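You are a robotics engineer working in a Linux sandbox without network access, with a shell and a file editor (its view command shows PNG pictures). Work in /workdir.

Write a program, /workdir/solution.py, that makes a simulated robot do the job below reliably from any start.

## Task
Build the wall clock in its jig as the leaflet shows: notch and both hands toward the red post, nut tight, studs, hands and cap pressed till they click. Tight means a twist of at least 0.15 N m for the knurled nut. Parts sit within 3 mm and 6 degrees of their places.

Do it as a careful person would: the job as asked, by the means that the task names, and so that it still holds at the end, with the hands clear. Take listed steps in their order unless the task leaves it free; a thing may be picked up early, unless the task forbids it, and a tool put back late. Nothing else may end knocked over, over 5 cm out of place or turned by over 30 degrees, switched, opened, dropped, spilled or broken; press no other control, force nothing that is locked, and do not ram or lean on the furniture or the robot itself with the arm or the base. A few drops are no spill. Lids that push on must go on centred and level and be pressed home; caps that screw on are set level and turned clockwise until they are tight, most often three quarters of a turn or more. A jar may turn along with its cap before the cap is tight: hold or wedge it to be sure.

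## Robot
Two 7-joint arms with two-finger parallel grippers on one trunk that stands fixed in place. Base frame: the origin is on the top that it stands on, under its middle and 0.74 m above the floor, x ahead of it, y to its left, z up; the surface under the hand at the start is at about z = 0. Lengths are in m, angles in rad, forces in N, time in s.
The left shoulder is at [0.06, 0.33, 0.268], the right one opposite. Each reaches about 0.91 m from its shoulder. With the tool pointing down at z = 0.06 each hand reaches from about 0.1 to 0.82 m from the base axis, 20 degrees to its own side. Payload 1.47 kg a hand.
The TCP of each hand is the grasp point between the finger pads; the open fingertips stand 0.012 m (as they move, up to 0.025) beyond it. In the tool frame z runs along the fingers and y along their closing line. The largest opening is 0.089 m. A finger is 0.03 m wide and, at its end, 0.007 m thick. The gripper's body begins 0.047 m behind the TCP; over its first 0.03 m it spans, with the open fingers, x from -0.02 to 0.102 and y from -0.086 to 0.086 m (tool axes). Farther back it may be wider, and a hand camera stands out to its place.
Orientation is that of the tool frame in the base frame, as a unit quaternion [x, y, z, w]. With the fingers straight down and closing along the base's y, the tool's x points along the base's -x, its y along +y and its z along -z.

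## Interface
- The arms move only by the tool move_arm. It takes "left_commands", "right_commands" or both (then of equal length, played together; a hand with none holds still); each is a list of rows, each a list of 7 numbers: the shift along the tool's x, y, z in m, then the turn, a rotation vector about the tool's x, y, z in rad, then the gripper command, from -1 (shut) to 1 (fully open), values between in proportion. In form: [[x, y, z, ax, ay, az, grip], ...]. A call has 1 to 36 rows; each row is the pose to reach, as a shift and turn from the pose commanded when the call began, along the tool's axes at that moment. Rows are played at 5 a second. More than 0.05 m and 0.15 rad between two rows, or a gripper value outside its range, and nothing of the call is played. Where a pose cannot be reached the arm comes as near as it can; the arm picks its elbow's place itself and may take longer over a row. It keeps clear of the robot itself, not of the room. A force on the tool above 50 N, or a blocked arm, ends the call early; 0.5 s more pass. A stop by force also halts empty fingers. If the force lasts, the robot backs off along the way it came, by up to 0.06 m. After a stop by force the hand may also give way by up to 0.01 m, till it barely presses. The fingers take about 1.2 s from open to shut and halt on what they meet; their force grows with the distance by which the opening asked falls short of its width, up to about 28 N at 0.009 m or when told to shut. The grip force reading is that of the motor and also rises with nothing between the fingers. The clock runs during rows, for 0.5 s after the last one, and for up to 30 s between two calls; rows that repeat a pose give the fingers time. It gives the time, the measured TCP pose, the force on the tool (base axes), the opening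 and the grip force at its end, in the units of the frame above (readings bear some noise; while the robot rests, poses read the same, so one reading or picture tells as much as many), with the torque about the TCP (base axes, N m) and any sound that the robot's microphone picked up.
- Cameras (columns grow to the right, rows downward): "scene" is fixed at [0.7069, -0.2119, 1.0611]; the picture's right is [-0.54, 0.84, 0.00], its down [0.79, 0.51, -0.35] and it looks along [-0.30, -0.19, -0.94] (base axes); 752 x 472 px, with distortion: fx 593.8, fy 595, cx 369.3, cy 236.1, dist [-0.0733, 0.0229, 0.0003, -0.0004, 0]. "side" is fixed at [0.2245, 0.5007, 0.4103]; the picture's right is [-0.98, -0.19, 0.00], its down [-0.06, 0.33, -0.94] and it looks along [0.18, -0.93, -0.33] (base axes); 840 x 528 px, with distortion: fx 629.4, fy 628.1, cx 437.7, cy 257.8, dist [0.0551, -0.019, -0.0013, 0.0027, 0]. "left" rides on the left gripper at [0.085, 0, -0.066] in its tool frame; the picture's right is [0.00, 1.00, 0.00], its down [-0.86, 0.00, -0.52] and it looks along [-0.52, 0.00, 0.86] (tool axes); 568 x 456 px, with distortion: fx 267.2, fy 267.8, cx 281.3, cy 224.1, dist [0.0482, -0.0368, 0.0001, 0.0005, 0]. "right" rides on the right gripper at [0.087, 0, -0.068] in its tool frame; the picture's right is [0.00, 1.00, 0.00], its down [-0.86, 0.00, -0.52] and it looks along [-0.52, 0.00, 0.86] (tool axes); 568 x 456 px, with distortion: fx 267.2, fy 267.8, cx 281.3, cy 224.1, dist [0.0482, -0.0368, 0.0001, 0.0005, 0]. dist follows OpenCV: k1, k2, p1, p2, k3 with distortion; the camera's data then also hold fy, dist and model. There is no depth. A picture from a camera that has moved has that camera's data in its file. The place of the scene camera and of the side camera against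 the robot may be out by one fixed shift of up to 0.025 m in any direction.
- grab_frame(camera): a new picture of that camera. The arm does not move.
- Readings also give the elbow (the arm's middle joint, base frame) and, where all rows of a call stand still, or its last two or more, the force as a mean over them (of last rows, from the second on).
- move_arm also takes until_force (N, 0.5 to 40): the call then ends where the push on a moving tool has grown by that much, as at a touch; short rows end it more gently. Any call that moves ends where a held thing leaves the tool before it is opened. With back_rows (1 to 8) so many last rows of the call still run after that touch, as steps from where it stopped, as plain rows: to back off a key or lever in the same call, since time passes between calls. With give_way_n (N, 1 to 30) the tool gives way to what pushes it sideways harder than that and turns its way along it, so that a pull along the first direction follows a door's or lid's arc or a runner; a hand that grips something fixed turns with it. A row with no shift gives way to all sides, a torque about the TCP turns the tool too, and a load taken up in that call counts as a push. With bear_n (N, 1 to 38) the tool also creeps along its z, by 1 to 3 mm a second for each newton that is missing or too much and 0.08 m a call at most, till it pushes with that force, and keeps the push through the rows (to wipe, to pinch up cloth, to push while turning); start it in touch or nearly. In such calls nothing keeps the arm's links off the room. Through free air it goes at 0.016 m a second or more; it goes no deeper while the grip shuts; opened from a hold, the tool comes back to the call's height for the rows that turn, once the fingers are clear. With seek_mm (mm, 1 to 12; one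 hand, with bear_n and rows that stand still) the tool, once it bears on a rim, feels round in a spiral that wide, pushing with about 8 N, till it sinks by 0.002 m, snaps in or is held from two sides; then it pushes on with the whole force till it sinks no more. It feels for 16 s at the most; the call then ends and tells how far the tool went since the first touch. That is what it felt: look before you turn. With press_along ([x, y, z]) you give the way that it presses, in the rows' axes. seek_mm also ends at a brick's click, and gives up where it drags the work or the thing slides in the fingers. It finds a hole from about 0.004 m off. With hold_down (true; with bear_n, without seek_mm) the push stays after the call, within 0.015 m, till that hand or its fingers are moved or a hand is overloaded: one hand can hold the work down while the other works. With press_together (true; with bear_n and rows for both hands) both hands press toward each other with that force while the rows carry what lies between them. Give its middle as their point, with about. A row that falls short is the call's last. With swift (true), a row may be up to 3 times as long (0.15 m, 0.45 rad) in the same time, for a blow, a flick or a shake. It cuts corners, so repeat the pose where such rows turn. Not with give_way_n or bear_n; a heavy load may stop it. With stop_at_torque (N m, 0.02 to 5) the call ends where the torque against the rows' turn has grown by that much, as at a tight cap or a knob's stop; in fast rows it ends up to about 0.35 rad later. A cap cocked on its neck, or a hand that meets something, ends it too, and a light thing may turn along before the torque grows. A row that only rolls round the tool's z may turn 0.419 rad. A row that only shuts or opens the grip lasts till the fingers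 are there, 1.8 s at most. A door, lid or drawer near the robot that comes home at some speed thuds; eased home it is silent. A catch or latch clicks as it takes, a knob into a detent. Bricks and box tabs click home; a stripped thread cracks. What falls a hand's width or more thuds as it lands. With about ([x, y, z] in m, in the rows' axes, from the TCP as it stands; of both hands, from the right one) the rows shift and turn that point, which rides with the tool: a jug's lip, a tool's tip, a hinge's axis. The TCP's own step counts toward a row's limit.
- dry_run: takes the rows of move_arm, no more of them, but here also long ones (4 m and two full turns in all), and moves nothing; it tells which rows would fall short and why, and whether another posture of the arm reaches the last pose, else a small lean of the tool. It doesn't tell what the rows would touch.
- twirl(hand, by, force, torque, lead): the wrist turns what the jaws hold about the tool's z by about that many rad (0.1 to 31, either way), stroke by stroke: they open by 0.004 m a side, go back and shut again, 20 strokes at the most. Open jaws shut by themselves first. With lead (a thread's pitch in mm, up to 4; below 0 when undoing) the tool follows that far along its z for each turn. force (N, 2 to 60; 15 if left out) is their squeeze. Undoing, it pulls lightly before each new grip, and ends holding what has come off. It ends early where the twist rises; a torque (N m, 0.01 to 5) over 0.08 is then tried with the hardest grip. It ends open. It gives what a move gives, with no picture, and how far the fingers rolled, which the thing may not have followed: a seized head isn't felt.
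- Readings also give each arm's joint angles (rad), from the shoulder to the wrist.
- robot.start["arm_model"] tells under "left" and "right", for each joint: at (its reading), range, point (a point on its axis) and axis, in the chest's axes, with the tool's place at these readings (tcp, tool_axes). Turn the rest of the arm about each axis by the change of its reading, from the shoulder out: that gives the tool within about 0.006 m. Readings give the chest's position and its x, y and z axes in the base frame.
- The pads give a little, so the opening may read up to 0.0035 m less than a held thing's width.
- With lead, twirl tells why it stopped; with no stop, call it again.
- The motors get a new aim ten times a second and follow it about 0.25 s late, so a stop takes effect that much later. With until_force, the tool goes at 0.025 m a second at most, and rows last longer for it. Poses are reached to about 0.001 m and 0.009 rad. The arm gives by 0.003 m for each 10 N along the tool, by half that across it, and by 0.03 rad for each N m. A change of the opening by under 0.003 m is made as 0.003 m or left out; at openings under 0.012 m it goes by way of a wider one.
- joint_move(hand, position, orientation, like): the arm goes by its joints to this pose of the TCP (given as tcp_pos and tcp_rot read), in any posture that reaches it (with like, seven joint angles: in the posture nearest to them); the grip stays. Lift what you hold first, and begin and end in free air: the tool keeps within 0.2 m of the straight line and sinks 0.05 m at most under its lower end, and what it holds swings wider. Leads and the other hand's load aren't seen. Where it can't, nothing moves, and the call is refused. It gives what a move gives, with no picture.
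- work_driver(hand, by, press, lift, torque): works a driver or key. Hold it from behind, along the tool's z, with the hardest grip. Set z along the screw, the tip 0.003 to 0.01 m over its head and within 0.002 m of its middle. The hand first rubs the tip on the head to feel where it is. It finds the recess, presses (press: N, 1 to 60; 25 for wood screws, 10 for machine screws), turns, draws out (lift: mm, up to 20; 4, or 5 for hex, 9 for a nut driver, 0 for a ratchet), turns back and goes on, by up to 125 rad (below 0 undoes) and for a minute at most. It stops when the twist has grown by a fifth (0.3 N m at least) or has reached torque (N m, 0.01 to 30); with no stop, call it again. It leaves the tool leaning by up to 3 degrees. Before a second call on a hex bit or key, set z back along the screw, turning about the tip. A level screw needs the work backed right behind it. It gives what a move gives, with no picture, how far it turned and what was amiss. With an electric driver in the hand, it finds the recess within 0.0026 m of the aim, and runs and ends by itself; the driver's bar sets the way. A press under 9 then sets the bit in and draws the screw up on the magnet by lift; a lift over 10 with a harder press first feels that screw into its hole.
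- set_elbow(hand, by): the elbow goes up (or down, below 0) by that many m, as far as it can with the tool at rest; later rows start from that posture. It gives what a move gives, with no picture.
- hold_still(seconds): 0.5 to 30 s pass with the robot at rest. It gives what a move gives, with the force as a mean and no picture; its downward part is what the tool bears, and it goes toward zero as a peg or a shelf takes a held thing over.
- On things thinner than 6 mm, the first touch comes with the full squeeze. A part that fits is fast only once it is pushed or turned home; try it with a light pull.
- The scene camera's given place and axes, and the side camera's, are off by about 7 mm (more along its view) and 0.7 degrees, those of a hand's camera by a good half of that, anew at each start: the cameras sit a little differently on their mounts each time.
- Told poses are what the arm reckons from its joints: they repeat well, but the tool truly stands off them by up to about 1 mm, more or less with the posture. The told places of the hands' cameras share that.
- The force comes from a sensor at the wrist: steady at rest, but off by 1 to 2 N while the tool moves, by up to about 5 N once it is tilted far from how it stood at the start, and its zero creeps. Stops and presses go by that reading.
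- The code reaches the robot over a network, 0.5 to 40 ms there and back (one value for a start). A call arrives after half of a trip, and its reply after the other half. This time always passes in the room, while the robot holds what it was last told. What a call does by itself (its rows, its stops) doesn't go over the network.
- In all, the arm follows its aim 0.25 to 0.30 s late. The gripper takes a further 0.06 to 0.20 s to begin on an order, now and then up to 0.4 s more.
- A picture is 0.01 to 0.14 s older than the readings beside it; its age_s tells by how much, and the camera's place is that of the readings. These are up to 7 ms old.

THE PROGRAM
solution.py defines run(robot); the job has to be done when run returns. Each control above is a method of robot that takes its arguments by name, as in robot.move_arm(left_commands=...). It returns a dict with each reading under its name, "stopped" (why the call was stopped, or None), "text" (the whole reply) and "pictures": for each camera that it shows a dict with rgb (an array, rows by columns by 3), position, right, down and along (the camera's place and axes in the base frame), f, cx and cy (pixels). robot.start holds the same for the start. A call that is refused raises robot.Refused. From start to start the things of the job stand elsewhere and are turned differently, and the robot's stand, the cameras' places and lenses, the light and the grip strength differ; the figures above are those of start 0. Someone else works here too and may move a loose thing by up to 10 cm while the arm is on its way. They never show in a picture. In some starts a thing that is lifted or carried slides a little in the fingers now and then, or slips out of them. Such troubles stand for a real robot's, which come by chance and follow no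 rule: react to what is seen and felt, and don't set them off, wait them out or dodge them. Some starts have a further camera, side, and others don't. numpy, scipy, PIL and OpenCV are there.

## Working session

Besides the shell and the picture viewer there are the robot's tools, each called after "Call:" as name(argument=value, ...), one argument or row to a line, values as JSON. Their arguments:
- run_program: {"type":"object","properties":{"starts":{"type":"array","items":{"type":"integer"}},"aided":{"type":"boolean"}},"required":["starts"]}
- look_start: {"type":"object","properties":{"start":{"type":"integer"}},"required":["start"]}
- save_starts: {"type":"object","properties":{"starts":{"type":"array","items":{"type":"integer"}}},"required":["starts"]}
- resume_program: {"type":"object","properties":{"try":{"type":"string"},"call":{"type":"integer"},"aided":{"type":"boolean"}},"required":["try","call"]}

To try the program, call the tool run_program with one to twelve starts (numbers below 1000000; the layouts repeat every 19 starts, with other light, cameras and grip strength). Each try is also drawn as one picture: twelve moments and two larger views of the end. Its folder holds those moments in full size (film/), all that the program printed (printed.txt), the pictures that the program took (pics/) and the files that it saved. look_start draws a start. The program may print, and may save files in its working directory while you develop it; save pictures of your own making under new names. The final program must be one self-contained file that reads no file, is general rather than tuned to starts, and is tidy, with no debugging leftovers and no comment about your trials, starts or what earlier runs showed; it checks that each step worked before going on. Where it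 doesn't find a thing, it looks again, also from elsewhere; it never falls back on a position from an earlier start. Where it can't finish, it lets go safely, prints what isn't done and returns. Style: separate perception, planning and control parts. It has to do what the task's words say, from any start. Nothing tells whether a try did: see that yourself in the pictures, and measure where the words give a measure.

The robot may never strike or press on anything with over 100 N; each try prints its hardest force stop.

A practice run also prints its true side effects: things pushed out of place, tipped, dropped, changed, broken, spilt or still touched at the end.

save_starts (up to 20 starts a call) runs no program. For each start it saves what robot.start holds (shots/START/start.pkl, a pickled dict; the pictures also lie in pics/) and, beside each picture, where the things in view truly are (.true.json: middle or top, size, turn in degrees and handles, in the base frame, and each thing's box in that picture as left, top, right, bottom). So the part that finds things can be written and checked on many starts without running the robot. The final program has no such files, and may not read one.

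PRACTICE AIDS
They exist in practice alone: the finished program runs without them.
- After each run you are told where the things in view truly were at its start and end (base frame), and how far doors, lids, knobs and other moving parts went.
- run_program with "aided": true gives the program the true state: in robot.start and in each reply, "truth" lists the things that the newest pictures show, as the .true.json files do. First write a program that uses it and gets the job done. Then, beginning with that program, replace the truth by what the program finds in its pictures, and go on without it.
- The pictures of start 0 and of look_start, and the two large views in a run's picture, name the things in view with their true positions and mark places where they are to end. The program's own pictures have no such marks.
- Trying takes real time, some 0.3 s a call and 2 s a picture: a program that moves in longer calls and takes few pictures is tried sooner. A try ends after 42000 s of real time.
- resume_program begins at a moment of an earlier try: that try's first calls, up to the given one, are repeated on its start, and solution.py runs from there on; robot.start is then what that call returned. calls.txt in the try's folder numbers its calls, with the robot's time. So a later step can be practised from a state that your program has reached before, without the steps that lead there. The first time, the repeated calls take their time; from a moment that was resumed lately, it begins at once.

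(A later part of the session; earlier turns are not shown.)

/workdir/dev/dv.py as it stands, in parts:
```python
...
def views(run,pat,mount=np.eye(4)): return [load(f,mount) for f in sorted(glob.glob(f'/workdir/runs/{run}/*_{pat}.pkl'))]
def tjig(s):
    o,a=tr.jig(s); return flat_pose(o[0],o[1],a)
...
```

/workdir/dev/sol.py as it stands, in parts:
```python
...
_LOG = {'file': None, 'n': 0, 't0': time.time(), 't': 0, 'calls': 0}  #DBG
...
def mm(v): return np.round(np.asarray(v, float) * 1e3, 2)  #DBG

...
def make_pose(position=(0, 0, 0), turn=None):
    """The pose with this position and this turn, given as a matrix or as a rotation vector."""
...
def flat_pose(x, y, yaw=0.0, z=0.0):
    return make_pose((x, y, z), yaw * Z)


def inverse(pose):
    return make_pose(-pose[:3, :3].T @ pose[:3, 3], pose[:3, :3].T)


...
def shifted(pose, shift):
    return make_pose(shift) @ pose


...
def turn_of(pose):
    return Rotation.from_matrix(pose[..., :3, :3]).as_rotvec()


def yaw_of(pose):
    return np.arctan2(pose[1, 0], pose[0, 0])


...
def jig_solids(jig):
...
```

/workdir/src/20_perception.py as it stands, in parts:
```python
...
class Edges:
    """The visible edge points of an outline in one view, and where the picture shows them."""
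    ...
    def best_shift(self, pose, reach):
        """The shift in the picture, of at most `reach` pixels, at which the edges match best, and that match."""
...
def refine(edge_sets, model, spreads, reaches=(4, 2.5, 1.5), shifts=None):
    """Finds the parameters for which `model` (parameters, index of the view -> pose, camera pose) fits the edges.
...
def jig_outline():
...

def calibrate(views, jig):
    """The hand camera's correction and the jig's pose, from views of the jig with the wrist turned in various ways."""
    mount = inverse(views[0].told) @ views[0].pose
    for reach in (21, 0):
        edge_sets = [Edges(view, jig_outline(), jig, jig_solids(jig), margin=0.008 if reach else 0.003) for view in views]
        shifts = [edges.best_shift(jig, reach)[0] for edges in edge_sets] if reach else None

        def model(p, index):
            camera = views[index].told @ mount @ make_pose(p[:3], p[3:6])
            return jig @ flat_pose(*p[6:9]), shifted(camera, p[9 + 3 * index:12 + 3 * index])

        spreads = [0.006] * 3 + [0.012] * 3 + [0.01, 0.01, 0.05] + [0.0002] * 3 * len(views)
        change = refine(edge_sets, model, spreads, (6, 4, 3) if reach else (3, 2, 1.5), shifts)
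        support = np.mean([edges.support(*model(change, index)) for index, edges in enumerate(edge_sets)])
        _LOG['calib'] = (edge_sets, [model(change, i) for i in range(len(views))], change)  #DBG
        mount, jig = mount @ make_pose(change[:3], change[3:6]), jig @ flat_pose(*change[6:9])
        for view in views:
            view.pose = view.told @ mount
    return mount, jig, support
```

```bash
cd /workdir && cat src/45_rig.py src/50_job.py src/60_debug.py dev/e15.py dev/build.py dev/truth.py dev/pk.py; for s in 1 2 15; do echo "== $s"; cat runs/022_start$s/log.txt; done
```

```text
class Rig:
    """The working arm and its camera, moving among the things on the bench."""

    def __init__(self, arm, bench):
        self.arm, self.bench = arm, bench
        self.mount = np.eye(4)
        self.load = np.zeros((0, 4))  # spheres that fill what the hand holds, in the tool frame

    def balls(self, opening=None):
        return np.r_[gripper_balls(self.arm.opening if opening is None else opening), self.load]

    def rate(self, chains, margin=0.004, opening=None, solids=None):
        """For each chain of poses, the cost of passing it and the postures along it."""
        solids = self.bench.obstacles() if solids is None else solids
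        return self.arm.planner.postures(chains, self.balls(opening), solids, self.arm.posture, margin)

    def go(self, chains, margin=0.004, bias=0.0, opening=None, solids=None):
        """Goes to the start of the best chain of poses that the arm can pass, and tells which it is, or None."""
        if not len(chains):
            return None
        rated = self.rate(chains, margin, opening, solids)
        costs = np.array([cost for cost, _ in rated]) + bias
        for index in np.argsort(costs)[:4]:
            if not np.isfinite(costs[index]):
                break
            for _ in range(2):
                route = self.arm.planner.path(self.arm.posture, rated[index][1][0], self.balls(), self.bench.obstacles())
                if route is None:
                    log('no path', index)  #DBG
                    break
                if self.arm.follow(route, chains[index][0]):
                    return index
        log('NO WAY', len(chains), np.isfinite(costs).sum())  #DBG
        return None

    def view(self, name='v'):
        self.arm.wait(0.5)
        view = View(self.arm.picture(), self.mount, self.arm.pose, self.arm.opening)
        _snap(self, name)  #DBG
        return view

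    def own_solids(self):
        """The arm's foot and links, which may stand in its own pictures."""
        centres, radii = self.arm.kinematics.balls(self.arm.posture, np.zeros((0, 4)))
        return self.arm.planner.own_base + [Ball(*ball) for ball in zip(centres[0, :7], radii)]

    def look_at(self, target, distance, azimuths=None, elevations=(1.3,), name='v'):
        """A view of a target from one of these directions, earlier elevations preferred, or None."""
        azimuths = np.arange(12) * np.pi / 6 if azimuths is None else azimuths
        options = [(viewpoint(target, distance, azimuth, elevation), 0.4 * rank)
                   for rank, elevation in enumerate(elevations) for azimuth in azimuths]
        solids = self.bench.things() + self.arm.planner.own_base
        options = [(pose, bias) for pose, bias in options if not hidden(solids, place(pose, CAMERA_PLACE), target[None], 0.001)[0]]
        if self.go([[pose] for pose, _ in options], 0.008, [bias for _, bias in options]) is None:
            return None
        return self.view(name)


# ======================================================================================================================
# The job
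# ======================================================================================================================

def find_jig(arms, pictures):
    """A first guess at the jig's pose. Where it doesn't show, the hands go up, turn and look again."""
    for attempt in range(5):
        found = []
        for camera, picture in pictures.items():
            view = View(picture, tool=arms[camera].pose if camera in arms else None)
            score, pose = search([view], JIG_MARKS, (-0.1, -0.85), (0.9, 0.85), np.arange(36) * np.pi / 18)[0]
            found.append((score + 0.2 * (camera in arms and score > 0.6), pose))
        score, pose = max(found, key=lambda result: result[0])
        log('jig', score, pose[:2, 3], np.degrees(yaw_of(pose)))  #DBG
        if score > 0.6:
            return pose
        for arm in arms.values():
            outward = np.sign(arm.kinematics.shoulder[1])
            arm.move(turned(shifted(arm.aim, 0.03 * Z), arm.aim[:3, 3], 0.6 * outward * Z), until_force=8)
            arm.wait()
        pictures = {camera: arms["left"].picture(camera) for camera in pictures}
    raise Trouble("the jig was not found")


def park(idle, working, bench):
    """Takes the idle arm out of the way and enters it on the bench's map."""
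    shoulder = idle.kinematics.shoulder
    centres, radii = working.kinematics.balls(working.posture, gripper_balls(FULL_OPENING)[-12:])
    bench.other_arm = [Ball(centre, radius + 0.02) for centre, radius in zip(centres[0], radii)]
    poses = [hand_down(shoulder * (1, 1, 0) + 0.25 * heading(yaw) + 0.42 * Z, yaw + np.pi + turn)
             for yaw in np.radians(np.arange(-120, 121, 20)) for turn in (-0.8, 0.8)]
    gaps = np.array([np.linalg.norm(pose[:3, 3] - place(bench.jig, (0, -0.25, 0.4))) for pose in poses])
    Rig(idle, bench).go([[pose] for pose in poses], 0.03, 10 * np.maximum(0.72 - gaps, 0))
    centres, radii = idle.kinematics.balls(idle.posture, np.array([(0, 0, z, 0.11) for z in (-0.05, -0.15, -0.25)]))
    bench.other_arm = [Ball(*ball) for ball in zip(centres[0], radii)] + [Column(shoulder, 0.1, 0, 0.37)]
    working.reply = idle.reply


class Job:
    def __init__(self, robot):
        self.robot = robot
        self.arm = self.rig = self.bench = None

    def get_bearings(self):
        """Finds the jig, picks the arm that works and calibrates its camera on the jig."""
        arms = {side: Arm(self.robot, side) for side in ("left", "right")}
        self.bench = bench = Bench(find_jig(arms, self.robot.start["pictures"]))
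        self.arm, idle = sorted(arms.values(), key=lambda arm: np.linalg.norm(arm.kinematics.shoulder - bench.jig[:3, 3]))
        self.rig = rig = Rig(self.arm, bench)
        _watch_over(self)  #DBG
        park(idle, self.arm, bench)
        self.arm.set_opening(0.03)
        for attempt in range(3):
            views = []
            for quarter in range(4):
                azimuths = yaw_of(bench.jig) + quarter * np.pi / 2 + np.array([0.3, 0.0, 0.6]) + 0.5 * attempt
                target = place(bench.jig, (0.012, 0.012, 0.065)) + (0.045 - 0.03 * quarter) * heading(azimuths[0] + np.pi / 2)
                view = rig.look_at(target, 0.19, azimuths, (1.3, 1.05) if quarter % 2 else (0.95, 1.2), 'jig')
                if view is not None:
                    if not views:
                        bench.jig = search([view], JIG_MARKS, (-0.08, -0.08), (0.08, 0.08), np.radians(np.arange(-15, 16, 1.5)),
                                           bench.jig, 0.002)[0][1]
                    views.append(view)
            if len(views) >= 3:
                mount, jig, support = calibrate(views, bench.jig)
                log('calib', mm(mount[:3, 3]), np.degrees(turn_of(mount)), mm(jig[:3, 3]), np.degrees(yaw_of(jig)), support, len(views))  #DBG
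                if support > 0.55:
                    rig.mount, bench.jig = mount, jig
                    return views
        raise Trouble("the jig could not be measured")

    def survey(self, views=()):
        """Adds views from above until every open spot of the work area has been seen twice."""
        bench, rig, views = self.bench, self.rig, list(views)
        spots = place(bench.jig, lattice(*[np.arange(low + 0.02, high, 0.03) for low, high in zip(bench.AREA_LOW, bench.AREA_HIGH)], 0.015))
        solids = bench.room()[1:] + bench.things() + self.arm.planner.own_base + [leaflet_solid(bench.jig @ flat_pose(0.25, 0))]
        spots = spots[distance_to(solids, spots) > 0.005]
        poses = [viewpoint(place(bench.jig, target), 0.3, azimuth, 1.4) for azimuth in np.arange(6) * np.pi / 3
                 for target in lattice((-0.14, 0.0, 0.12), (-0.42, -0.27, -0.1, 0.08, 0.24), 0.0)]
        rated = rig.rate([[pose] for pose in poses], 0.015)
        options = [(pose, cost) for pose, (cost, _) in zip(poses, rated) if cost < 1.5]

        def covered(view):
            return view.sees(spots, solids, 0.004) & (np.linalg.norm(spots - view.eye, axis=1) < 0.42)

        sample_view = views[0] if views else rig.view()
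        covers = [covered(sample_view.moved_to(pose)) for pose, _ in options]
        seen = sum(covered(view) * 1 for view in views) + np.zeros(len(spots))
        for _ in range(8):
            gains = np.array([np.mean(cover * np.select([seen == 0, seen == 1], [1.0, 0.4])) for cover in covers])
            if not len(gains) or gains.max() < 0.024:
                break
            picks = np.argsort(-gains)[:8]
            index = rig.go([[options[pick][0]] for pick in picks], 0.015, -4 * gains[picks] / gains.max())
            if index is None:
                break
            views.append(rig.view('survey'))
            seen += covers[picks[index]]
            log('survey', gains[picks[index]], np.mean(seen == 0), np.mean(seen == 1))  #DBG
        return views


def _snap(rig, name):  #DBG
    a = rig.arm; r = a.grabbed; cam = next(iter(r['pictures'])); _LOG['truth'] = r.get('truth')  #DBG
    pickle.dump({'pic': dict(r['pictures'][cam]), 'tool': a.pose if cam == a.side else None, 'tool_': a.pose, 'w': a.opening, 'truth': r.get('truth'), 'q': a.posture, 'mount': rig.mount if cam == a.side else np.eye(4), 'jig': rig.bench.jig}, open('%04d_%s.pkl' % (_LOG['calls'], name), 'wb'))  #DBG
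def _watch_over(job):  #DBG
    def hook(a):  #DBG
        if a is not job.arm: return  #DBG
        c, r = a.kinematics.balls(a.posture, np.zeros((0, 4))); b = job.bench; s = b.room() + b.things()  #DBG
        g = np.array([x.distance(c[0]) - r for x in s]); i, j = np.unravel_index(g.argmin(), g.shape)  #DBG
        if g.min() < 0.004: log('LINK CLOSE', mm(g.min()), 'solid', i, 'ball', j, a.posture)  #DBG
    _LOG['hook'] = hook  #DBG
def run(robot):
    _watch(400)
    try:
        job=Job(robot); views=job.get_bearings(); views=job.survey(views); log('done',len(views))
        job.arm.picture('scene'); _snap(job.rig,'scene')
    except BaseException: log(traceback.format_exc()); print('EXC')
import sys, glob, re
args=sys.argv[1:]
final='final' in args
extra=[a for a in args if a.endswith('.py')]
text=''.join(open(f).read() for f in sorted(glob.glob('/workdir/src/*.py')))
for e in extra: text+='\n'+open(e).read()
if final:
    text=''.join(l for l in text.splitlines(True) if '#DBG' not in l).rstrip()+'\n'
open('/workdir/solution.py' if 'lib' not in args else '/workdir/dev/sol.py','w').write(text)
if not extra and not final: open('/workdir/dev/sol.py','w').write(text)
compile(text,'solution','exec')
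import json, glob, pickle, numpy as np
def truth(s):
    th={}
    for f in sorted(glob.glob(f'/workdir/shots/{s%19}/pics/*.true.json')):
        for t in json.load(open(f))['things']: th[(t['name'],tuple(t['centre']))]=t
    T={}
    for k in sorted(th): T.setdefault(k[0],[]).append(th[k])
    if 'clock movement' not in T: T['clock movement']=[{'centre':[0.428,0.463,0.075],'yaw':-135}]
    return T
def jig(s):
    m=truth(s)['clock movement'][0]; return np.array([*m['centre'][:2],0]),np.radians(m['yaw']+90)
import sys, pickle, cv2, numpy as np
# pk.py out cols scale [crop=x0,y0,x1,y1] files.pkl
a=sys.argv[1:]; out,cols,sc=a[0],int(a[1]),float(a[2]); a=a[3:]; crop=None
if a[0].startswith('crop='): crop=[int(x) for x in a[0][5:].split(',')]; a=a[1:]
ims=[]
for f in a:
    im=pickle.load(open(f,'rb'))['pic']['rgb'][:,:,::-1].copy() if f.endswith('pkl') else cv2.imread(f)
    if crop: im=im[crop[1]:crop[3],crop[0]:crop[2]]
    im=(255*(im/255.)**0.75).astype(np.uint8)
    im=cv2.resize(im,None,fx=sc,fy=sc,interpolation=cv2.INTER_CUBIC if sc>1 else cv2.INTER_AREA)
    cv2.putText(im,f.split('/')[-1][:-4],(2,12),0,0.45,(0,255,0),1); ims.append(im)
h=max(i.shape[0] for i in ims); w=max(i.shape[1] for i in ims)
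ims=[cv2.copyMakeBorder(i,0,h-i.shape[0],0,w-i.shape[1],cv2.BORDER_CONSTANT) for i in ims]
while len(ims)%cols: ims.append(np.zeros_like(ims[0]))
cv2.imwrite('/workdir/view/'+out+'.png',np.vstack([np.hstack(ims[i:i+cols]) for i in range(0,len(ims),cols)]))
== 1
[0 0 1] jig 1.0595091553547284 [ 0.49 -0.39] -130.0
[1 3 3]     joint_move  p [409.9 276.  417.8]  F [-0.1 -0.2 -0.1] w 88.9 
[2 5 4]     joint_move  p [250.8 489.9 419.6]  F [ 0.   0.  -0.4] w 88.9 
[3 6 5]     move_arm  p [ 417.1 -486.8  288.5]  F [-0.1  0.1  0.3] w 30.0 
[4 8 6]     joint_move  p [ 526.9 -431.1  180.1]  F [ 0.  -0.1  0.1] w 30.0 
[5 9 7]     hold_still {'seconds': 0.5} p [ 526.9 -431.1  180. ]  F [0.  0.  0.1] w 30.0 
[7 11 9]     joint_move  p [ 466.8 -346.3  176. ]  F [0.  0.3 0.5] w 30.0 
[8 12 9]     hold_still {'seconds': 0.5} p [ 466.8 -346.3  176. ]  F [-0.1  0.   0.1] w 30.0 
[10 15 11]     joint_move  p [ 494.1 -387.9  179.4]  F [-0.1  0.2  0.1] w 30.0 
[11 16 12]     hold_still {'seconds': 0.5} p [ 494.2 -388.   179.3]  F [ 0.  -0.1  0.1] w 30.0 
[13 18 14]     joint_move  p [ 520.5 -373.9  175.8]  F [ 0.1  0.  -0.1] w 30.0 
[14 20 14]     hold_still {'seconds': 0.5} p [ 520.5 -373.8  175.8]  F [ 0.  -0.2  0.1] w 30.0 
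[15 20 15] calib [ 1.26 -1.08  3.98] [ 0.2192 -1.411   6.5643] [ 485.31 -373.      0.  ] -149.37685998785406 0.12724249636764598 4
[16 24 17]     joint_move  p [ 520.8 -399.5  179.6]  F [-0.1  0.   0. ] w 30.0 
[17 25 18]     hold_still {'seconds': 0.5} p [ 520.8 -399.6  179.6]  F [ 0.1  0.2 -0.2] w 30.0 
[19 29 20]     joint_move  p [ 520.4 -412.   179.8]  F [ 0.1 -0.1 -0.1] w 30.0 
[20 30 21]     hold_still {'seconds': 0.5} p [ 520.3 -411.9  179.8]  F [ 0.1 -0.1  0.2] w 30.0 
[22 35 24]     joint_move  p [ 506.2 -374.7  179.5]  F [ 0.1 -0.1  0.1] w 30.0 
[23 36 25]     hold_still {'seconds': 0.5} p [ 506.3 -374.6  179.5]  F [ 0.1 -0.1  0.1] w 30.0 
[24 36 26] calib [ 5.45 -0.15 10.47] [-0.1832 -0.2288  0.4309] [ 498.63 -392.32    0.  ] -135.21846076122654 0.8967125646762154 3
[25 40 29]     joint_move  p [ 454.4 -166.5  197.4]  F [0.2 0.  0. ] w 30.0 
[26 43 31]     joint_move  p [312.9 -15.2 215.6]  F [ 0.1 -0.1  0.1] w 30.0 
[27 44 31]     hold_still {'seconds': 0.5} p [313.3 -15.4 215.9]  F [ 0.3 -0.2  0.1] w 30.0 
[28 44 32] survey 0.255929203539823 0.30796460176991153 0.45309734513274336
[29 46 33]     joint_move  p [ 565.  -192.5  232.3]  F [ 0.5 -0.1  0.4] w 30.0 
[30 48 34]     joint_move  p [ 656.1 -543.   215.6]  F [ 0.3 -0.2 -0.1] w 30.0 
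[31 49 35]     hold_still {'seconds': 0.5} p [ 656.1 -542.9  215.5]  F [0.2 0.  0.2] w 30.0 
[32 49 35] survey 0.16601769911504424 0.17168141592920355 0.5150442477876106
[33 51 36]     joint_move  p [ 750.8 -362.7  383.4]  F [ 0.4 -0.1  0.4] w 30.0 
[34 53 37]     joint_move  p [543.8 -24.8 374.9] OFF [ 1.43 -0.77 -0.39] 0.003 F [-0.1  1.5  1.7] w 30.0 
[35 54 38]     joint_move  p [ 213.8 -114.4  215.9]  F [ 0.6 -0.3  0. ] w 30.0 
[36 55 39]     hold_still {'seconds': 0.5} p [ 213.9 -114.1  216. ]  F [0.2 0.1 0. ] w 30.0 
[37 55 39] survey 0.1624778761061947 0.09911504424778761 0.36283185840707965
[38 57 40]     joint_move  p [544.5 -32.8 375.8]  F [0.  0.6 0.7] w 30.0 
[39 59 41]     joint_move  p [ 741.3 -389.   383.7]  F [-0.2 -0.3  0.9] w 30.0 
[40 61 43]     joint_move  p [ 644.1 -562.3  215.4]  F [0.5 0.  0.3] w 30.0 
[41 62 43]     hold_still {'seconds': 0.5} p [ 644.5 -562.5  215.7]  F [ 0.3 -0.1  0.1] w 30.0 
[42 62 44] survey 0.06053097345132743 0.06902654867256637 0.3168141592920354
[43 65 45]     joint_move  p [ 416.7 -301.   215.8]  F [ 0.3 -0.1  0. ] w 30.0 
[44 66 46]     hold_still {'seconds': 0.5} p [ 416.7 -300.9  215.7]  F [ 0.3 -0.2  0.1] w 30.0 
[45 66 47] survey 0.05628318584070797 0.049557522123893805 0.24424778761061947
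[46 68 48]     joint_move  p [ 619.8 -348.3  267.3]  F [0.1 0.4 0.1] w 30.0 
[47 69 49]     joint_move  p [ 755.1 -444.2  215.6]  F [-0.2  0.  -0.5] w 30.0 
[48 70 49]     hold_still {'seconds': 0.5} p [ 755.4 -444.2  215.3]  F [-0.1 -0.1  0. ] w 30.0 
[49 70 50] survey 0.035398230088495575 0.035398230088495575 0.20530973451327433
[50 73 51]     joint_move  p [ 609.7 -124.8  236.7]  F [-0.2  0.   0.1] w 30.0 
[51 76 53]     joint_move  p [324.5   4.7 216. ]  F [0.1 0.  0. ] w 30.0 
[52 77 53]     hold_still {'seconds': 0.5} p [325.2   4.5 215.7]  F [0.2 0.2 0. ] w 30.0 
[53 77 54] survey 0.03575221238938053 0.01592920353982301 0.184070796460177
[53 77 54] done 10
== 2
[0 0 1] jig 1.0075517038611486 [0.355 0.255] -50.00000000000001
[1 5 6]     joint_move  p [ 458.6 -191.6  600.7] OFF [0.44 0.88 1.29] 0.003 F [-0.2  0.1  0. ] w 88.8 
[2 6 6]     joint_move  p [ 259.3 -256.6  783.6]  F [-0.6  0.2 -0.1] w 88.8 
[3 7 7]     joint_move  p [ 119.7 -435.8  837. ]  F [-0.8  0.2 -0.4] w 88.8 
[4 9 8]     joint_move  p [ -38.  -526.8  572.9]  F [-0.2  0.  -0.1] w 88.8 
[5 11 9]     joint_move  p [ -18.5 -527.3  616.6]  F [-0.2  0.2  0. ] w 88.8 
[6 13 10]     joint_move  p [ -81.9 -593.8  598.5]  F [ 0.5  0.3 -0.3] w 88.8 
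[7 14 11]     joint_move  p [ -64.4 -546.3  420.3]  F [0.1 0.  0. ] w 88.8 
[8 16 12]     move_arm  p [364.4 411.  327.5]  F [ 0.1 -0.1 -0.1] w 29.6 
[9 20 14]     joint_move  p [405.3 288.7 180.1]  F [-0.2 -0.2  0. ] w 29.6 
[10 21 15]     hold_still {'seconds': 0.5} p [405.1 288.8 179.9]  F [-0.3 -0.2 -0.1] w 29.6 
[12 23 17]     joint_move  p [345.8 238.4 175.8]  F [-0.3 -0.3  0. ] w 29.6 
[13 24 17]     hold_still {'seconds': 0.5} p [346.1 238.5 175.9]  F [-0.4 -0.4  0. ] w 29.6 
[15 26 19]     joint_move  p [383.6 271.5 179.7]  F [-0.3 -0.3  0.4] w 29.6 
[16 27 19]     hold_still {'seconds': 0.5} p [383.5 271.4 179.8]  F [-0.1 -0.3  0.2] w 29.6 
[18 32 23]     joint_move  p [350.8 305.1 175.5]  F [-0.2 -0.2 -0.1] w 29.6 
[19 33 23]     hold_still {'seconds': 0.5} p [350.8 305.1 175.5]  F [-0.2 -0.2 -0.1] w 29.6 
[20 33 24] calib [ 5.95  0.9  -4.12] [-0.1097 -2.5104  2.9727] [359.7 256.1   0. ] -52.45637647490528 0.3313277813896043 4
[21 36 26]     joint_move  p [392.7 293.3 180.1]  F [-0.6 -0.2 -0.3] w 29.6 
[22 37 26]     hold_still {'seconds': 0.5} p [392.5 293.3 180. ]  F [-0.6  0.  -0.2] w 29.6 
[24 41 29]     joint_move  p [370.7 264.6 178.9]  F [ 0.1 -0.2  0.1] w 29.6 
[25 42 30]     hold_still {'seconds': 0.5} p [371.  264.6 179.2]  F [ 0.2 -0.3  0.1] w 29.6 
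[27 43 31]     joint_move  p [345.2 283.6 175.8]  F [0.1 0.  0. ] w 29.6 
[28 44 32]     hold_still {'seconds': 0.5} p [345.4 283.5 175.8]  F [-0.1 -0.1 -0.1] w 29.6 
[29 44 32] calib [ 5.13 -1.56 -5.56] [-1.1584 -2.5683  2.2344] [359.42 251.71   0.  ] -49.65652218943705 0.4401686766314412 3
[30 48 34]     joint_move  p [369.  293.6 179.9]  F [ 0.1 -0.4 -0.2] w 29.6 
[31 49 35]     hold_still {'seconds': 0.5} p [369.  293.6 180. ]  F [ 0.  -0.3  0. ] w 29.6 
[33 52 37]     joint_move  p [362.9 261.8 180. ]  F [-0.2 -0.1  0. ] w 29.6 
[34 53 38]     hold_still {'seconds': 0.5} p [362.9 261.9 179.9]  F [-0.1  0.   0. ] w 29.6 
[36 55 39]     joint_move  p [332.7 258.7 175.9]  F [ 0.1 -0.5  0.1] w 29.6 
[37 56 40]     hold_still {'seconds': 0.5} p [332.4 258.5 175.7]  F [-0.3 -0.6  0. ] w 29.6 
[38 56 41] calib [ 2.77  2.56 -8.53] [-0.1496 -0.4142  0.062 ] [356.6  251.31   0.  ] -45.131845229670844 0.9078612367604423 3
[39 60 44]     joint_move  p [263.6 123.9 200.4]  F [-0.1 -0.3  0.2] w 29.6 
[40 62 45]     joint_move  p [153.8  40.5 215.3]  F [-0.5  0.   0. ] w 29.6 
[41 64 46]     hold_still {'seconds': 0.5} p [153.8  40.7 215.3]  F [-0.3  0.  -0.1] w 29.6 
[42 64 47] survey 0.23302411873840445 0.37105751391465674 0.32653061224489793
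[43 66 48]     joint_move  p [387.1 130.6 225.8]  F [-0.3 -0.3  0.2] w 29.6 
[44 68 49]     joint_move  p [515.3 400.5 215.6]  F [-0.2 -0.5 -0.1] w 29.6 
[45 69 50]     hold_still {'seconds': 0.5} p [515.3 400.5 215.7]  F [-0.4 -0.4 -0.1] w 29.6 
[46 69 50] survey 0.17625231910946196 0.21706864564007422 0.424860853432282
[47 71 52]     joint_move  p [436.9 130.7 216.8] OFF [ 1.47 -0.59  0.45] 0.003 F [-0.3 -0.3  0.2] w 29.6 
[48 73 52]     joint_move  p [226.6 -23.4 216. ]  F [-0.2 -0.4  0.1] w 29.6 
[49 74 53]     hold_still {'seconds': 0.5} p [227.6 -23.2 215.8]  F [ 0.  -0.4  0.1] w 29.6 
[50 74 54] survey 0.11539888682745825 0.15213358070500926 0.36363636363636365
[51 76 55]     joint_move  p [430.3 197.3 215.4]  F [ 0.3 -0.4  0.4] w 29.6 
[52 79 56]     joint_move  p [417.  498.6 215.2]  F [-0.4 -0.5 -0.1] w 29.6 
[53 80 57]     hold_still {'seconds': 0.5} p [417.  498.7 215.2]  F [-0.4 -0.4  0. ] w 29.6 
[54 80 58] survey 0.07346938775510203 0.1261595547309833 0.27087198515769945
[55 82 59]     joint_move  p [427.6 209.7 215.4]  F [ 0.1 -0.2  0.1] w 29.6 
[56 84 60]     joint_move  p [238.4  -3.4 215.4]  F [-0.3 -0.5  0.1] w 29.6 
[57 85 60]     hold_still {'seconds': 0.5} p [238.7  -3.3 215.2]  F [ 0.1 -0.5  0. ] w 29.6 
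[58 85 61] survey 0.04675324675324676 0.10760667903525047 0.2189239332096475
[59 88 63]     joint_move  p [177.2  81.2 216.2]  F [-0.4 -0.4  0. ] w 29.6 
[60 89 63]     hold_still {'seconds': 0.5} p [177.3  81.3 216.2]  F [-0.5 -0.3  0.2] w 29.6 
[61 89 64] survey 0.028942486085343232 0.1038961038961039 0.15955473098330242
[62 91 65]     joint_move  p [402.  167.3 246.3]  F [-0.2 -0.3  0.3] w 29.6 
[63 93 66]     joint_move  p [538.7 439.3 215.7]  F [-0.3 -0.4 -0.1] w 29.6 
[64 94 67]     hold_still {'seconds': 0.5} p [538.7 439.3 215.7]  F [-0.4 -0.3 -0.1] w 29.6 
[65 94 67] survey 0.029313543599257887 0.10204081632653061 0.09276437847866419
[65 94 67] done 10
== 15
[0 0 1] jig 1.0051478140553312 [ 0.46 -0.42] -130.0
[1 2 2]     joint_move  p [438.4 300.6 384.7]  F [-0.2 -0.4  0.1] w 88.7 
[2 4 3]     joint_move  p [250.9 490.9 419.9]  F [ 0.3 -0.1 -0.2] w 88.7 
[3 5 3]     move_arm  p [ 390.2 -508.2  318.1]  F [0.  0.  0.2] w 30.4 
[4 7 5]     joint_move  p [ 496.9 -461.8  180.1]  F [0.1 0.4 0.1] w 30.4 
[5 8 5]     hold_still {'seconds': 0.5} p [ 496.9 -461.7  179.7]  F [0.1 0.5 0.3] w 30.4 
[7 11 7]     joint_move  p [ 480.1 -428.4  176. ]  F [ 0.   0.4 -0.1] w 30.4 
[8 12 8]     hold_still {'seconds': 0.5} p [ 480.2 -428.6  176. ]  F [0.  0.3 0. ] w 30.4 
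[10 14 9]     joint_move  p [ 524.6 -450.5  180. ]  F [-0.6  0.2  0. ] w 30.4 
[11 15 10]     hold_still {'seconds': 0.5} p [ 524.6 -450.4  180. ]  F [-0.4  0.3  0. ] w 30.4 
[13 20 13]     joint_move  p [ 514.5 -412.3  180.4]  F [ 0.   0.1 -0.4] w 30.4 
[14 21 14]     hold_still {'seconds': 0.5} p [ 514.5 -412.2  180.3]  F [ 0.1  0.2 -0.5] w 30.4 
[15 21 15] calib [13.18  9.5   0.71] [ 1.9439 -2.7116  1.4331] [ 490.08 -438.14    0.  ] -119.85508082450802 0.16881531617189674 4
[16 24 16]     joint_move  p [ 548.9 -450.1  180.5]  F [-0.1  0.4  0.1] w 30.4 
[17 25 16]     hold_still {'seconds': 0.5} p [ 548.5 -449.9  180.1]  F [-0.2  0.6 -0.1] w 30.4 
[19 28 19]     joint_move  p [ 483.9 -426.2  179.4]  F [-0.6  0.4  0. ] w 30.4 
[20 29 20]     hold_still {'seconds': 0.5} p [ 484.  -426.3  179.4]  F [-0.6  0.4  0. ] w 30.4 
[22 35 23]     joint_move  p [ 489.5 -379.7  176. ]  F [-0.3  0.4 -0.1] w 30.4 
[23 36 23]     hold_still {'seconds': 0.5} p [ 489.5 -379.8  176. ]  F [-0.1  0.3 -0.2] w 30.4 
[24 36 24] calib [ 3.63  4.77 -2.08] [-0.0962 -2.0752  3.8545] [ 462.73 -420.72    0.  ] -133.64199017179234 0.28587269947590516 3
[25 39 26]     joint_move  p [ 506.8 -419.5  179.5]  F [ 0.2  0.3 -0.1] w 30.4 
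[26 40 26]     hold_still {'seconds': 0.5} p [ 506.7 -419.2  179.6]  F [0.2 0.2 0. ] w 30.4 
[28 43 29]     joint_move  p [ 472.8 -439.4  179.7]  F [ 0.1  0.4 -0.5] w 30.4 
[29 44 29]     hold_still {'seconds': 0.5} p [ 472.7 -439.6  179.8]  F [-0.1  0.4 -0.4] w 30.4 
[31 50 32]     joint_move  p [ 465.1 -393.7  175.8]  F [-0.2  0.2 -0.1] w 30.4 
[32 50 33]     hold_still {'seconds': 0.5} p [ 465.2 -393.7  175.8]  F [-0.2  0.1 -0.1] w 30.4 
[33 50 34] calib [-0.23  0.69  6.51] [-0.1165 -2.0048  2.8986] [ 465.5  -428.31    0.  ] -141.8488799108989 0.35064321038309876 3
[33 50 34] Traceback (most recent call last):
  File "solution.py", line 1410, in run
    job=Job(robot); views=job.get_bearings(); views=job.survey(views); log('done',len(views))
                          ~~~~~~~~~~~~~~~~^^
  File "solution.py", line 1363, in get_bearings
    raise Trouble("the jig could not be measured")
<run_path>.Trouble: the jig could not be measured
```

```bash
cd /workdir && cat dev/dv.py | head -80; grep -h -E "calib|NO WAY|refused|LINK|done|Trouble|POSTURE|jig " runs/022_start*/log.txt | cut -c1-170; python3 dev/pk.py c15 4 0.7 $(ls runs/022_start15/*jig.pkl | head -8)
```

```text
import sys, glob; sys.path.insert(0,'/workdir/dev')
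import sol; from sol import *; import truth as tr
sol.log=log=lambda *a: None
def load(f,mount=np.eye(4)):
    d=pickle.load(open(f,'rb')); v=View(d['pic'],mount,d.get('tool'),d.get('w',0.089)); v.d=d; v.name=f.split('/')[-1][:-4]; return v
def views(run,pat,mount=np.eye(4)): return [load(f,mount) for f in sorted(glob.glob(f'/workdir/runs/{run}/*_{pat}.pkl'))]
def tjig(s):
    o,a=tr.jig(s); return flat_pose(o[0],o[1],a)
def draw(e,pose,camera=None,sc=3,pad=15,maxs=560):
    px=e.view.project(place(pose,e.points),camera); lo=np.maximum(px.min(0)-pad,0).astype(int); hi=np.minimum(px.max(0)+pad,e.view.size).astype(int)
    sc=min(sc,maxs/(hi-lo).max())
    im=(255*(e.view.image[lo[1]:hi[1],lo[0]:hi[0],::-1]/255)**0.75).astype(np.uint8); im=cv2.resize(im,None,fx=sc,fy=sc,interpolation=cv2.INTER_CUBIC)
    er=e.errors(pose,camera)
    for p,x,w in zip(px,er,e.weights):
        cv2.circle(im,tuple((((p-lo+.5)*sc-.5)*8).astype(int).tolist()),8,(0,255,0) if abs(x)<.8 and w>.2 else (255,0,255),-1,cv2.LINE_AA,3)
    return im
def mont(ims,cols,out='m'):
    h=max(i.shape[0] for i in ims); w=max(i.shape[1] for i in ims)
    ims=[cv2.copyMakeBorder(i,0,h-i.shape[0],0,w-i.shape[1],cv2.BORDER_CONSTANT) for i in ims]
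    while len(ims)%cols: ims.append(np.zeros_like(ims[0]))
    cv2.imwrite('/workdir/view/'+out+'.png',np.vstack([np.hstack(ims[i:i+cols]) for i in range(0,len(ims),cols)]))
def rect(v,T,xr,yr,res,grid=0.01,gain=1.0):
    xs=np.arange(xr[0],xr[1],res); ys=np.arange(yr[1],yr[0],-res)
    P=place(T,np.stack([*np.meshgrid(xs,ys),np.zeros((len(ys),len(xs)))],-1))
    im=np.mean([cv2.remap(w.image[:,:,::-1].copy(),w.project(P).astype(np.float32),None,cv2.INTER_CUBIC) for w in (v if isinstance(v,list) else [v])],0)
    im=(255*np.clip(im/255.*gain,0,1)**0.7).astype(np.uint8); ov=im.copy()
    for g in np.arange(np.ceil(xr[0]/grid),xr[1]/grid):
        c=int(round((g*grid-xr[0])/res)); cv2.line(ov,(c,0),(c,len(ys)),(255,255,0),1)
        if g%2==0: [cv2.putText(i,'%d'%round(g*grid*1e3),(c+1,10),0,0.35,(0,0,255),1) for i in (im,ov)]
    for g in np.arange(np.ceil(yr[0]/grid),yr[1]/grid):
        c=int(round((yr[1]-g*grid)/res)); cv2.line(ov,(0,c),(len(xs),c),(255,255,0),1)
        if g%2==0: [cv2.putText(i,'%d'%round(g*grid*1e3),(0,c-1),0,0.35,(0,0,255),1) for i in (im,ov)]
    return cv2.addWeighted(im,0.8,ov,0.2,0)
def dims(items,make,d0,prior=0.001,slop=None,rounds=(3,2,1.5),solids=lambda p:[]):
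    """items: list of (views,pose); make(d)->outline; fits d and one pose for each item"""
    keys=list(d0); d=dict(d0); poses=[p for v,p in items]; slop=np.array(slop or [.001,.001,.001,.002,.002,.02])
    for reach in rounds:
        o=make(d); sets=[]
        for k,(vs,_) in enumerate(items):
            for v in vs:
                e=Edges(v,o,poses[k],solids(poses[k]))
                if len(e.points)<8: continue
                eye=place(inverse(poses[k]),v.eye); P,_=o.seen_from(eye); seen=v.sees(place(poses[k],P),solids(poses[k])); e.search(poses[k],reach)
                D=[]
                for key in keys:
                    P2,_=make({**d,key:d[key]+1e-8}).seen_from(eye)
                    if len(P2)!=len(P): P2,_=make({**d,key:d[key]-1e-8}).seen_from(eye); P2=2*P-P2
                    D.append((P2-P)[seen]/1e-8)
                sets.append((k,e,e.points.copy(),np.array(D)))
        n=len(keys); off=np.array([d[k]-d0[k] for k in keys])
        def res(x):
            r=[]
            for k,e,P,D in sets:
                e.points=P+np.tensordot(x[:n]*prior,D,1); q=x[n+6*k:n+6*k+6]*slop; r.append(e.errors(poses[k]@make_pose(q[:3],q[3:]))*np.sqrt(e.weights)/0.3)
            return np.concatenate(r+[x[:n]+off/prior,x[n:]])
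        s=least_squares(res,np.zeros(n+6*len(items)),loss='cauchy',f_scale=reach/1.5,max_nfev=12); res(s.x)
        for i,k in enumerate(keys): d[k]+=s.x[i]*prior
        for k in range(len(items)): q=s.x[n+6*k:n+6*k+6]*slop; poses[k]=poses[k]@make_pose(q[:3],q[3:])
    print({k:round(v*1e3,2) for k,v in d.items()},'support',np.round([e.support(poses[k]) for k,e,_,_ in sets],2))
    return d,poses,[(e,poses[k]) for k,e,_,_ in sets]
def load3(name,mount=np.eye(4)):
    d=pickle.load(open('/workdir/runs/003_start0/%s.pkl'%name,'rb')); R=np.array(d['R']); R=R if R.ndim==2 else Rotation.from_quat(R).as_matrix()
    v=View(d['pic'],mount,make_pose(d['p'],R),d['w']); v.d=d; v.name=name; return v
def dims2(items,make,d0,prior=0.002,slop=(.003,.003,1e-6,1e-6,1e-6,.02),vs_slop=0.0002,rounds=(3,2,1.5),solids=lambda p:[],fit_mount=True):
    """items: list of (views,pose); fits d, one pose and one mount for each item"""
    keys=list(d0); d=dict(d0); poses=[p for v,p in items]; slop=np.array(slop); n=len(keys)
    for reach in rounds:
        o=make(d); sets=[]
        for k,(vs,_) in enumerate(items):
            for v in vs:
                e=Edges(v,o,poses[k],solids(poses[k]))
                if len(e.points)<8: continue
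                eye=place(inverse(poses[k]),v.eye); P,_=o.seen_from(eye); seen=v.sees(place(poses[k],P),solids(poses[k])); e.search(poses[k],reach)
                D=[]
                for key in keys:
                    P2,_=make({**d,key:d[key]+1e-8}).seen_from(eye)
                    if len(P2)!=len(P): P2,_=make({**d,key:d[key]-1e-8}).seen_from(eye); P2=2*P-P2
                    D.append((P2-P)[seen]/1e-8)
                sets.append((k,e,e.points.copy(),np.array(D)))
        off=np.array([d[k]-d0[k] for k in keys]); m0=n+6*len(items); v0=m0+6*len(items); ms=np.array([.005]*3+[.01]*3)*(1 if fit_mount else 1e-6)
[0 0 1] jig 1.0595091553547284 [ 0.49 -0.39] -130.0
[15 20 15] calib [ 1.26 -1.08  3.98] [ 0.2192 -1.411   6.5643] [ 485.31 -373.      0.  ] -149.37685998785406 0.12724249636764598 4
[24 36 26] calib [ 5.45 -0.15 10.47] [-0.1832 -0.2288  0.4309] [ 498.63 -392.32    0.  ] -135.21846076122654 0.8967125646762154 3
[53 77 54] done 10
[0 0 1] jig 1.0420798143608696 [ 0.45  -0.435] -130.0
[15 19 14] calib [11.13 -1.89  0.28] [-1.1072 -2.7848  1.2847] [ 461.45 -434.35    0.  ] -146.08784916474457 0.24706542965531914 4
[24 36 25] calib [2.08 2.57 8.66] [-0.1077 -0.1028  1.0888] [ 464.25 -427.95    0.  ] -136.15960086288396 0.7529576125081743 3
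[55 77 52] done 10
[0 0 1] jig 1.0508038890466818 [0.355 0.235] -40.00000000000002
[16 27 19] calib [-1.52 -4.91 -0.78] [ 0.3011  1.5458 -2.8956] [355.86 249.83   0.  ] -42.12821314146615 0.5985772529883405 4
[43 71 48] done 11
[0 0 1] jig 1.0224437051307598 [0.495 0.39 ] -40.00000000000002
[16 27 18] calib [  3.09  -1.04 -10.18] [-0.1758 -0.3395  0.6186] [497.53 392.52   0.  ] -45.293619088463615 0.8046581451705168 4
[35 52 36] done 9
[0 0 1] jig 1.0051478140553312 [ 0.46 -0.42] -130.0
[15 21 15] calib [13.18  9.5   0.71] [ 1.9439 -2.7116  1.4331] [ 490.08 -438.14    0.  ] -119.85508082450802 0.16881531617189674 4
[24 36 24] calib [ 3.63  4.77 -2.08] [-0.0962 -2.0752  3.8545] [ 462.73 -420.72    0.  ] -133.64199017179234 0.28587269947590516 3
[33 50 34] calib [-0.23  0.69  6.51] [-0.1165 -2.0048  2.8986] [ 465.5  -428.31    0.  ] -141.8488799108989 0.35064321038309876 3
    job=Job(robot); views=job.get_bearings(); views=job.survey(views); log('done',len(views))
    raise Trouble("the jig could not be measured")
<run_path>.Trouble: the jig could not be measured
[0 0 1] jig 1.0800026334933621 [ 0.535 -0.43 ] -130.0
[15 20 15] calib [-9.54  3.69  0.89] [ 1.519   2.0352 -1.5231] [ 533.03 -435.5     0.  ] -141.4176651621874 0.30044575492629744 4
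[24 37 26] calib [-1.49 -4.55  0.97] [0.0196 0.6846 0.1119] [ 534.62 -428.55    0.  ] -134.7801147324861 0.9270300844763191 3
[51 81 55] POSTURE differs 0.2678843589564947 [ 0.457 -0.054  0.262  2.119  0.134  1.203 -2.478]
[53 82 56] done 10
[0 0 1] jig 1.0075517038611486 [0.355 0.255] -50.00000000000001
[20 33 24] calib [ 5.95  0.9  -4.12] [-0.1097 -2.5104  2.9727] [359.7 256.1   0. ] -52.45637647490528 0.3313277813896043 4
[29 44 32] calib [ 5.13 -1.56 -5.56] [-1.1584 -2.5683  2.2344] [359.42 251.71   0.  ] -49.65652218943705 0.4401686766314412 3
[38 56 41] calib [ 2.77  2.56 -8.53] [-0.1496 -0.4142  0.062 ] [356.6  251.31   0.  ] -45.131845229670844 0.9078612367604423 3
[65 94 67] done 10
[0 0 1] jig 0.9309757798838895 [0.485 0.47 ] -40.00000000000002
[3 6 6] POSTURE differs 0.6306832903704596 [-0.564 -0.871 -0.461  1.073  0.738  1.731 -2.541]
[20 32 22] calib [-2.41  3.49 -6.23] [0.2116 0.2648 0.34  ] [498.38 462.85   0.  ] -45.211304876267945 0.9061652084283212 4
[39 59 40] done 9
[0 0 1] jig 1.0771301626743865 [0.43 0.32] -40.00000000000002
[4 8 6] POSTURE differs 0.4810125055535227 [-0.864 -0.817  0.086  2.41   0.052  1.829 -2.283]
[19 30 21] calib [ 1.23 -2.68 -2.72] [-0.0789  0.0716  0.1879] [427.83 322.13   0.  ] -45.089645866344966 0.9087206146677386 4
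[48 70 48] POSTURE differs 0.40068637465895734 [-0.195 -0.01  -0.394  2.128  0.113  0.89  -0.658]
[55 78 54] done 12
[0 0 1] jig 1.0326336119590367 [ 0.49 -0.39] -130.0
[15 19 14] calib [ 7.54 -0.13 -1.52] [ 0.1075 -5.9987  7.1634] [ 496.26 -396.77    0.  ] -150.95925483439726 0.2874050353276646 4
[24 36 25] calib [-1.89  5.1   0.02] [ 0.1814 -0.0078 -0.3084] [ 498.2  -392.92    0.  ] -134.76779370270734 0.9537607291802628 3
[55 76 55] done 11
```

View /workdir/view/c15.png

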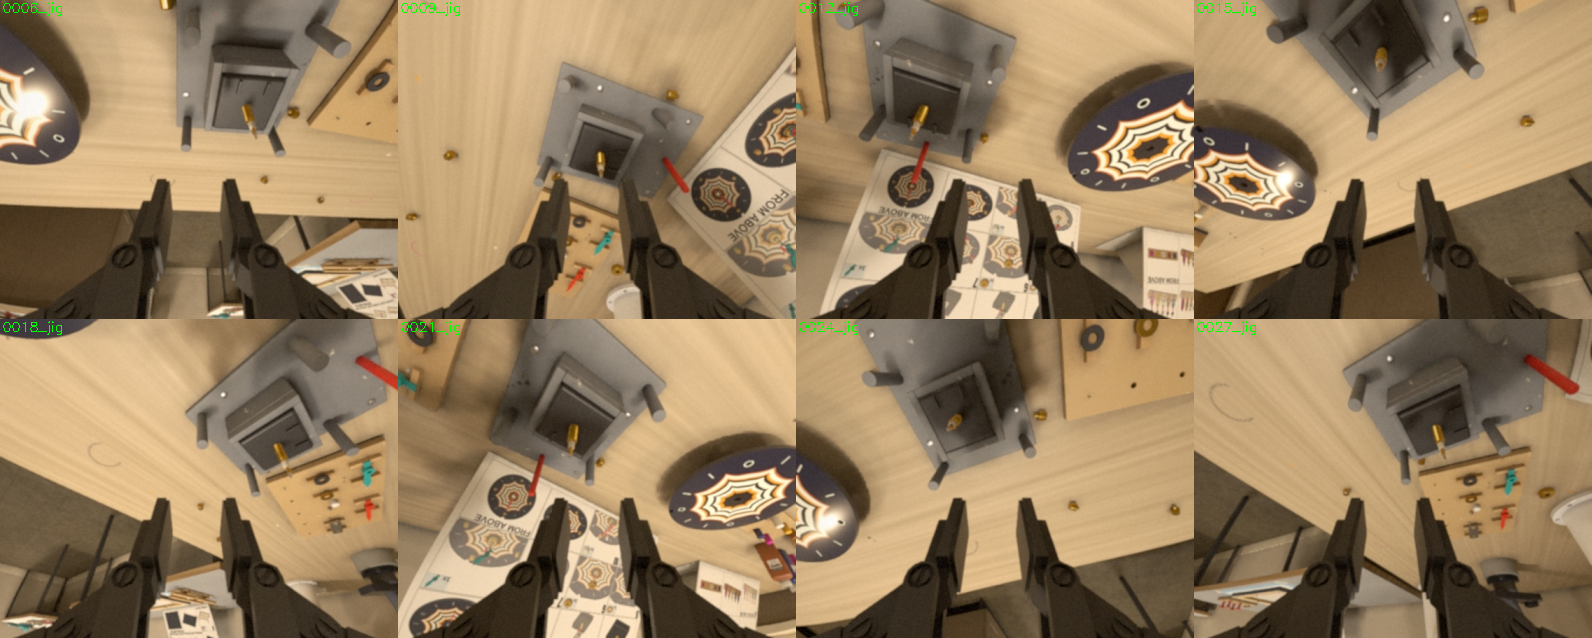

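```bash
cd /workdir && python3 - <<'EOF'
import re
p='src/20_perception.py'; s=open(p).read()
old=s[s.index('def calibrate(views, jig):'):]
new='''def best_turn(views, outline, pose, turns, reach, solids=lambda pose: ()):
    """The pose, turned about its z by one of the angles, at which an outline matches best within `reach` pixels."""
    def match(trial):
        edge_sets = [Edges(view, outline, trial, solids(trial), margin=0.008) for view in views]
        return sum(edges.best_shift(trial, reach)[1] for edges in edge_sets if len(edges.points) >= 8)

    return max((pose @ flat_pose(0, 0, turn) for turn in turns), key=match)


def calibrate(views, jig, reaches=(27, 9, 0)):
    """The hand camera's correction and the jig's pose, from views of the jig with the wrist turned in various ways."""
    mount = inverse(views[0].told) @ views[0].pose
    for reach in reaches:
        edge_sets = [Edges(view, jig_outline(), jig, jig_solids(jig), margin=0.008 if reach else 0.003) for view in views]
        edge_sets = [edges for edges in edge_sets if len(edges.points) >= 60]
        if len(edge_sets) < 3:
            return mount, jig, 0.0
        shifts = [edges.best_shift(jig, reach)[0] for edges in edge_sets] if reach else None

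        def model(p, index):
            camera = edge_sets[index].view.told @ mount @ make_pose(p[:3], p[3:6])
            return jig @ flat_pose(*p[6:9]), shifted(camera, p[9 + 3 * index:12 + 3 * index])

        spreads = [0.006] * 3 + [0.008] * 3 + [0.01, 0.01, 0.05] + [0.0002] * 3 * len(edge_sets)
        change = refine(edge_sets, model, spreads, (6, 4, 3) if reach else (3, 2, 1.5), shifts)
        support = np.mean([edges.support(*model(change, index)) for index, edges in enumerate(edge_sets)])
        _LOG['calib'] = (edge_sets, [model(change, i) for i in range(len(edge_sets))], change)  #DBG
        mount, jig = mount @ make_pose(change[:3], change[3:6]), jig @ flat_pose(*change[6:9])
        for view in views:
            view.pose = view.told @ mount
    return mount, jig, support


'''
open(p,'w').write(s.replace(old,new))
EOF
python3 dev/build.py lib; cat > dev/t11.py <<'EOF'
from dv import *
import os
M={}
for run in sorted(os.listdir('/workdir/runs')):
    if not run.startswith(('021','022')): continue
    s=int(run.split('start')[1]); vs=views(run,'jig')[:4]; t0=time.time()
    jig=vs[1].d['jig']; T=tjig(s); e0=inverse(T)@jig
    jig=best_turn(vs,jig_outline(),jig,np.radians(np.arange(-21,22,3)),27,jig_solids); e1=inverse(T)@jig
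    m,jig,sup=calibrate(vs,jig); e=inverse(T)@jig
    print(s,'init',mm(e0[:2,3]),'%.1f %.1f'%(np.degrees(yaw_of(e0)),np.degrees(yaw_of(e1))),'->',mm(e[:2,3]),'%.2f'%np.degrees(yaw_of(e)),'sup %.2f'%sup,mm(m[:3,3]),np.degrees(turn_of(m)).round(2),'%.1fs'%(time.time()-t0))
    sv=views(run,'survey',m)
    if sv:
        m,jig,sup=calibrate(vs+sv,jig,(4,0)); e=inverse(T)@jig
        print('      with survey',len(sol._LOG['calib'][0]),mm(e[:2,3]),'%.2f'%np.degrees(yaw_of(e)),'sup %.2f'%sup,mm(m[:3,3]),np.degrees(turn_of(m)).round(2),'%.1fs'%(time.time()-t0))
    M[run]=(m,jig)
pickle.dump(M,open('/workdir/dev/cal.pkl','wb'))
EOF
cd dev && timeout 550 python3 t11.py
```

```text
17 init [5.96 5.7 ] 1.0 -2.0 -> [-0.81  1.48] -0.15 sup 0.94 [-2.23  1.41  4.5 ] [-0.48  0.16 -0.13] 2.1s
      with survey 10 [-0.63  1.61] 0.15 sup 0.90 [-2.77  1.7   4.48] [-0.43  0.38 -0.34] 2.5s
4 init [2.19 4.6 ] -4.0 -1.0 -> [0.49 0.46] -0.43 sup 0.88 [-0.77 -0.19  1.98] [-0.31 -0.46 -0.01] 2.0s
      with survey 10 [0.71 0.36] 0.06 sup 0.88 [-1.24 -0.16  1.97] [-0.25 -0.2  -0.41] 2.5s
1 init [ -2.92 -32.56] -10.0 2.0 -> [ 0.17 -4.42] 3.93 sup 0.39 [-2.26  0.85 10.19] [ 0.01  2.31 -2.68] 1.5s
      with survey 10 [ 0.09 -1.22] 2.37 sup 0.47 [ 2.47  0.96 10.39] [-0.25  1.39 -1.55] 2.0s
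10 init [5.48 3.03] -8.5 0.5 -> [-0.07  0.95] -0.26 sup 0.93 [0.5  2.56 8.53] [-0.12  0.56  0.45] 2.1s
      with survey 10 [0.04 1.01] -0.06 sup 0.90 [0.33 2.62 8.58] [-0.07  0.66  0.27] 2.6s
13 init [-14.53  -8.84] -1.0 -1.0 -> [ 0.05 -0.04] -0.23 sup 0.86 [ 3.11 -8.34 -2.42] [ 0.01 -0.07 -0.12] 1.8s
      with survey 10 [0.11 0.21] 0.05 sup 0.89 [ 2.86 -8.48 -2.39] [ 0.07  0.07 -0.36] 2.3s
14 init [1.12 5.89] 2.0 2.0 -> [ 0.12 -0.7 ] 0.04 sup 0.86 [  2.65  -1.01 -10.29] [-0.15 -0.16  0.34] 2.4s
      with survey 7 [ 0.14 -0.79] 0.11 sup 0.82 [  2.72  -0.69 -10.16] [-0.05 -0.15  0.25] 2.7s
15 init [-17.33  35.18] 20.0 11.0 -> [-0.35 15.36] 7.34 sup 0.21 [-1.12 16.77  2.91] [ 4.24 -1.11  2.14] 2.0s
18 init [-2.93 -2.21] -10.0 -1.0 -> [-0.1   0.76] -0.14 sup 0.93 [-0.88 -4.78  0.93] [-0.04  0.49  0.39] 1.6s
      with survey 11 [0.08 0.91] -0.04 sup 0.92 [-0.9  -4.52  0.98] [0.05 0.53 0.29] 2.1s
2 init [4.25 6.69] -3.5 -0.5 -> [-0.54 -0.18] -0.43 sup 0.89 [ 3.21  2.35 -8.76] [-0.15 -0.57  0.35] 2.2s
      with survey 9 [-0.42 -0.01] -0.02 sup 0.88 [ 2.73  2.35 -8.63] [-0.09 -0.31  0.02] 2.6s
25 init [2.92 7.29] 0.5 0.5 -> [0.37 0.16] -0.22 sup 0.90 [-2.4   3.49 -6.23] [0.21 0.26 0.35] 1.7s
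      with survey 9 [0.49 0.22] -0.08 sup 0.85 [-2.47  3.72 -6.06] [0.31 0.33 0.22] 2.0s
7 init [2.31 5.98] 3.5 0.5 -> [-0.22 -0.03] -0.11 sup 0.91 [ 1.26 -2.66 -2.73] [-0.07  0.06  0.21] 2.2s
      with survey 9 [-0.16  0.06] 0.04 sup 0.90 [ 1.11 -2.43 -2.62] [0.01 0.13 0.07] 2.6s
8 init [12.4 -1.1] -8.5 0.5 -> [1.22 0.1 ] -0.10 sup 0.95 [-1.37  4.82 -0.07] [ 0.13 -0.22 -0.02] 2.1s
      with survey 11 [1.28 0.14] 0.00 sup 0.83 [-1.14  5.14 -0.04] [ 0.21 -0.22 -0.14] 2.6s
```

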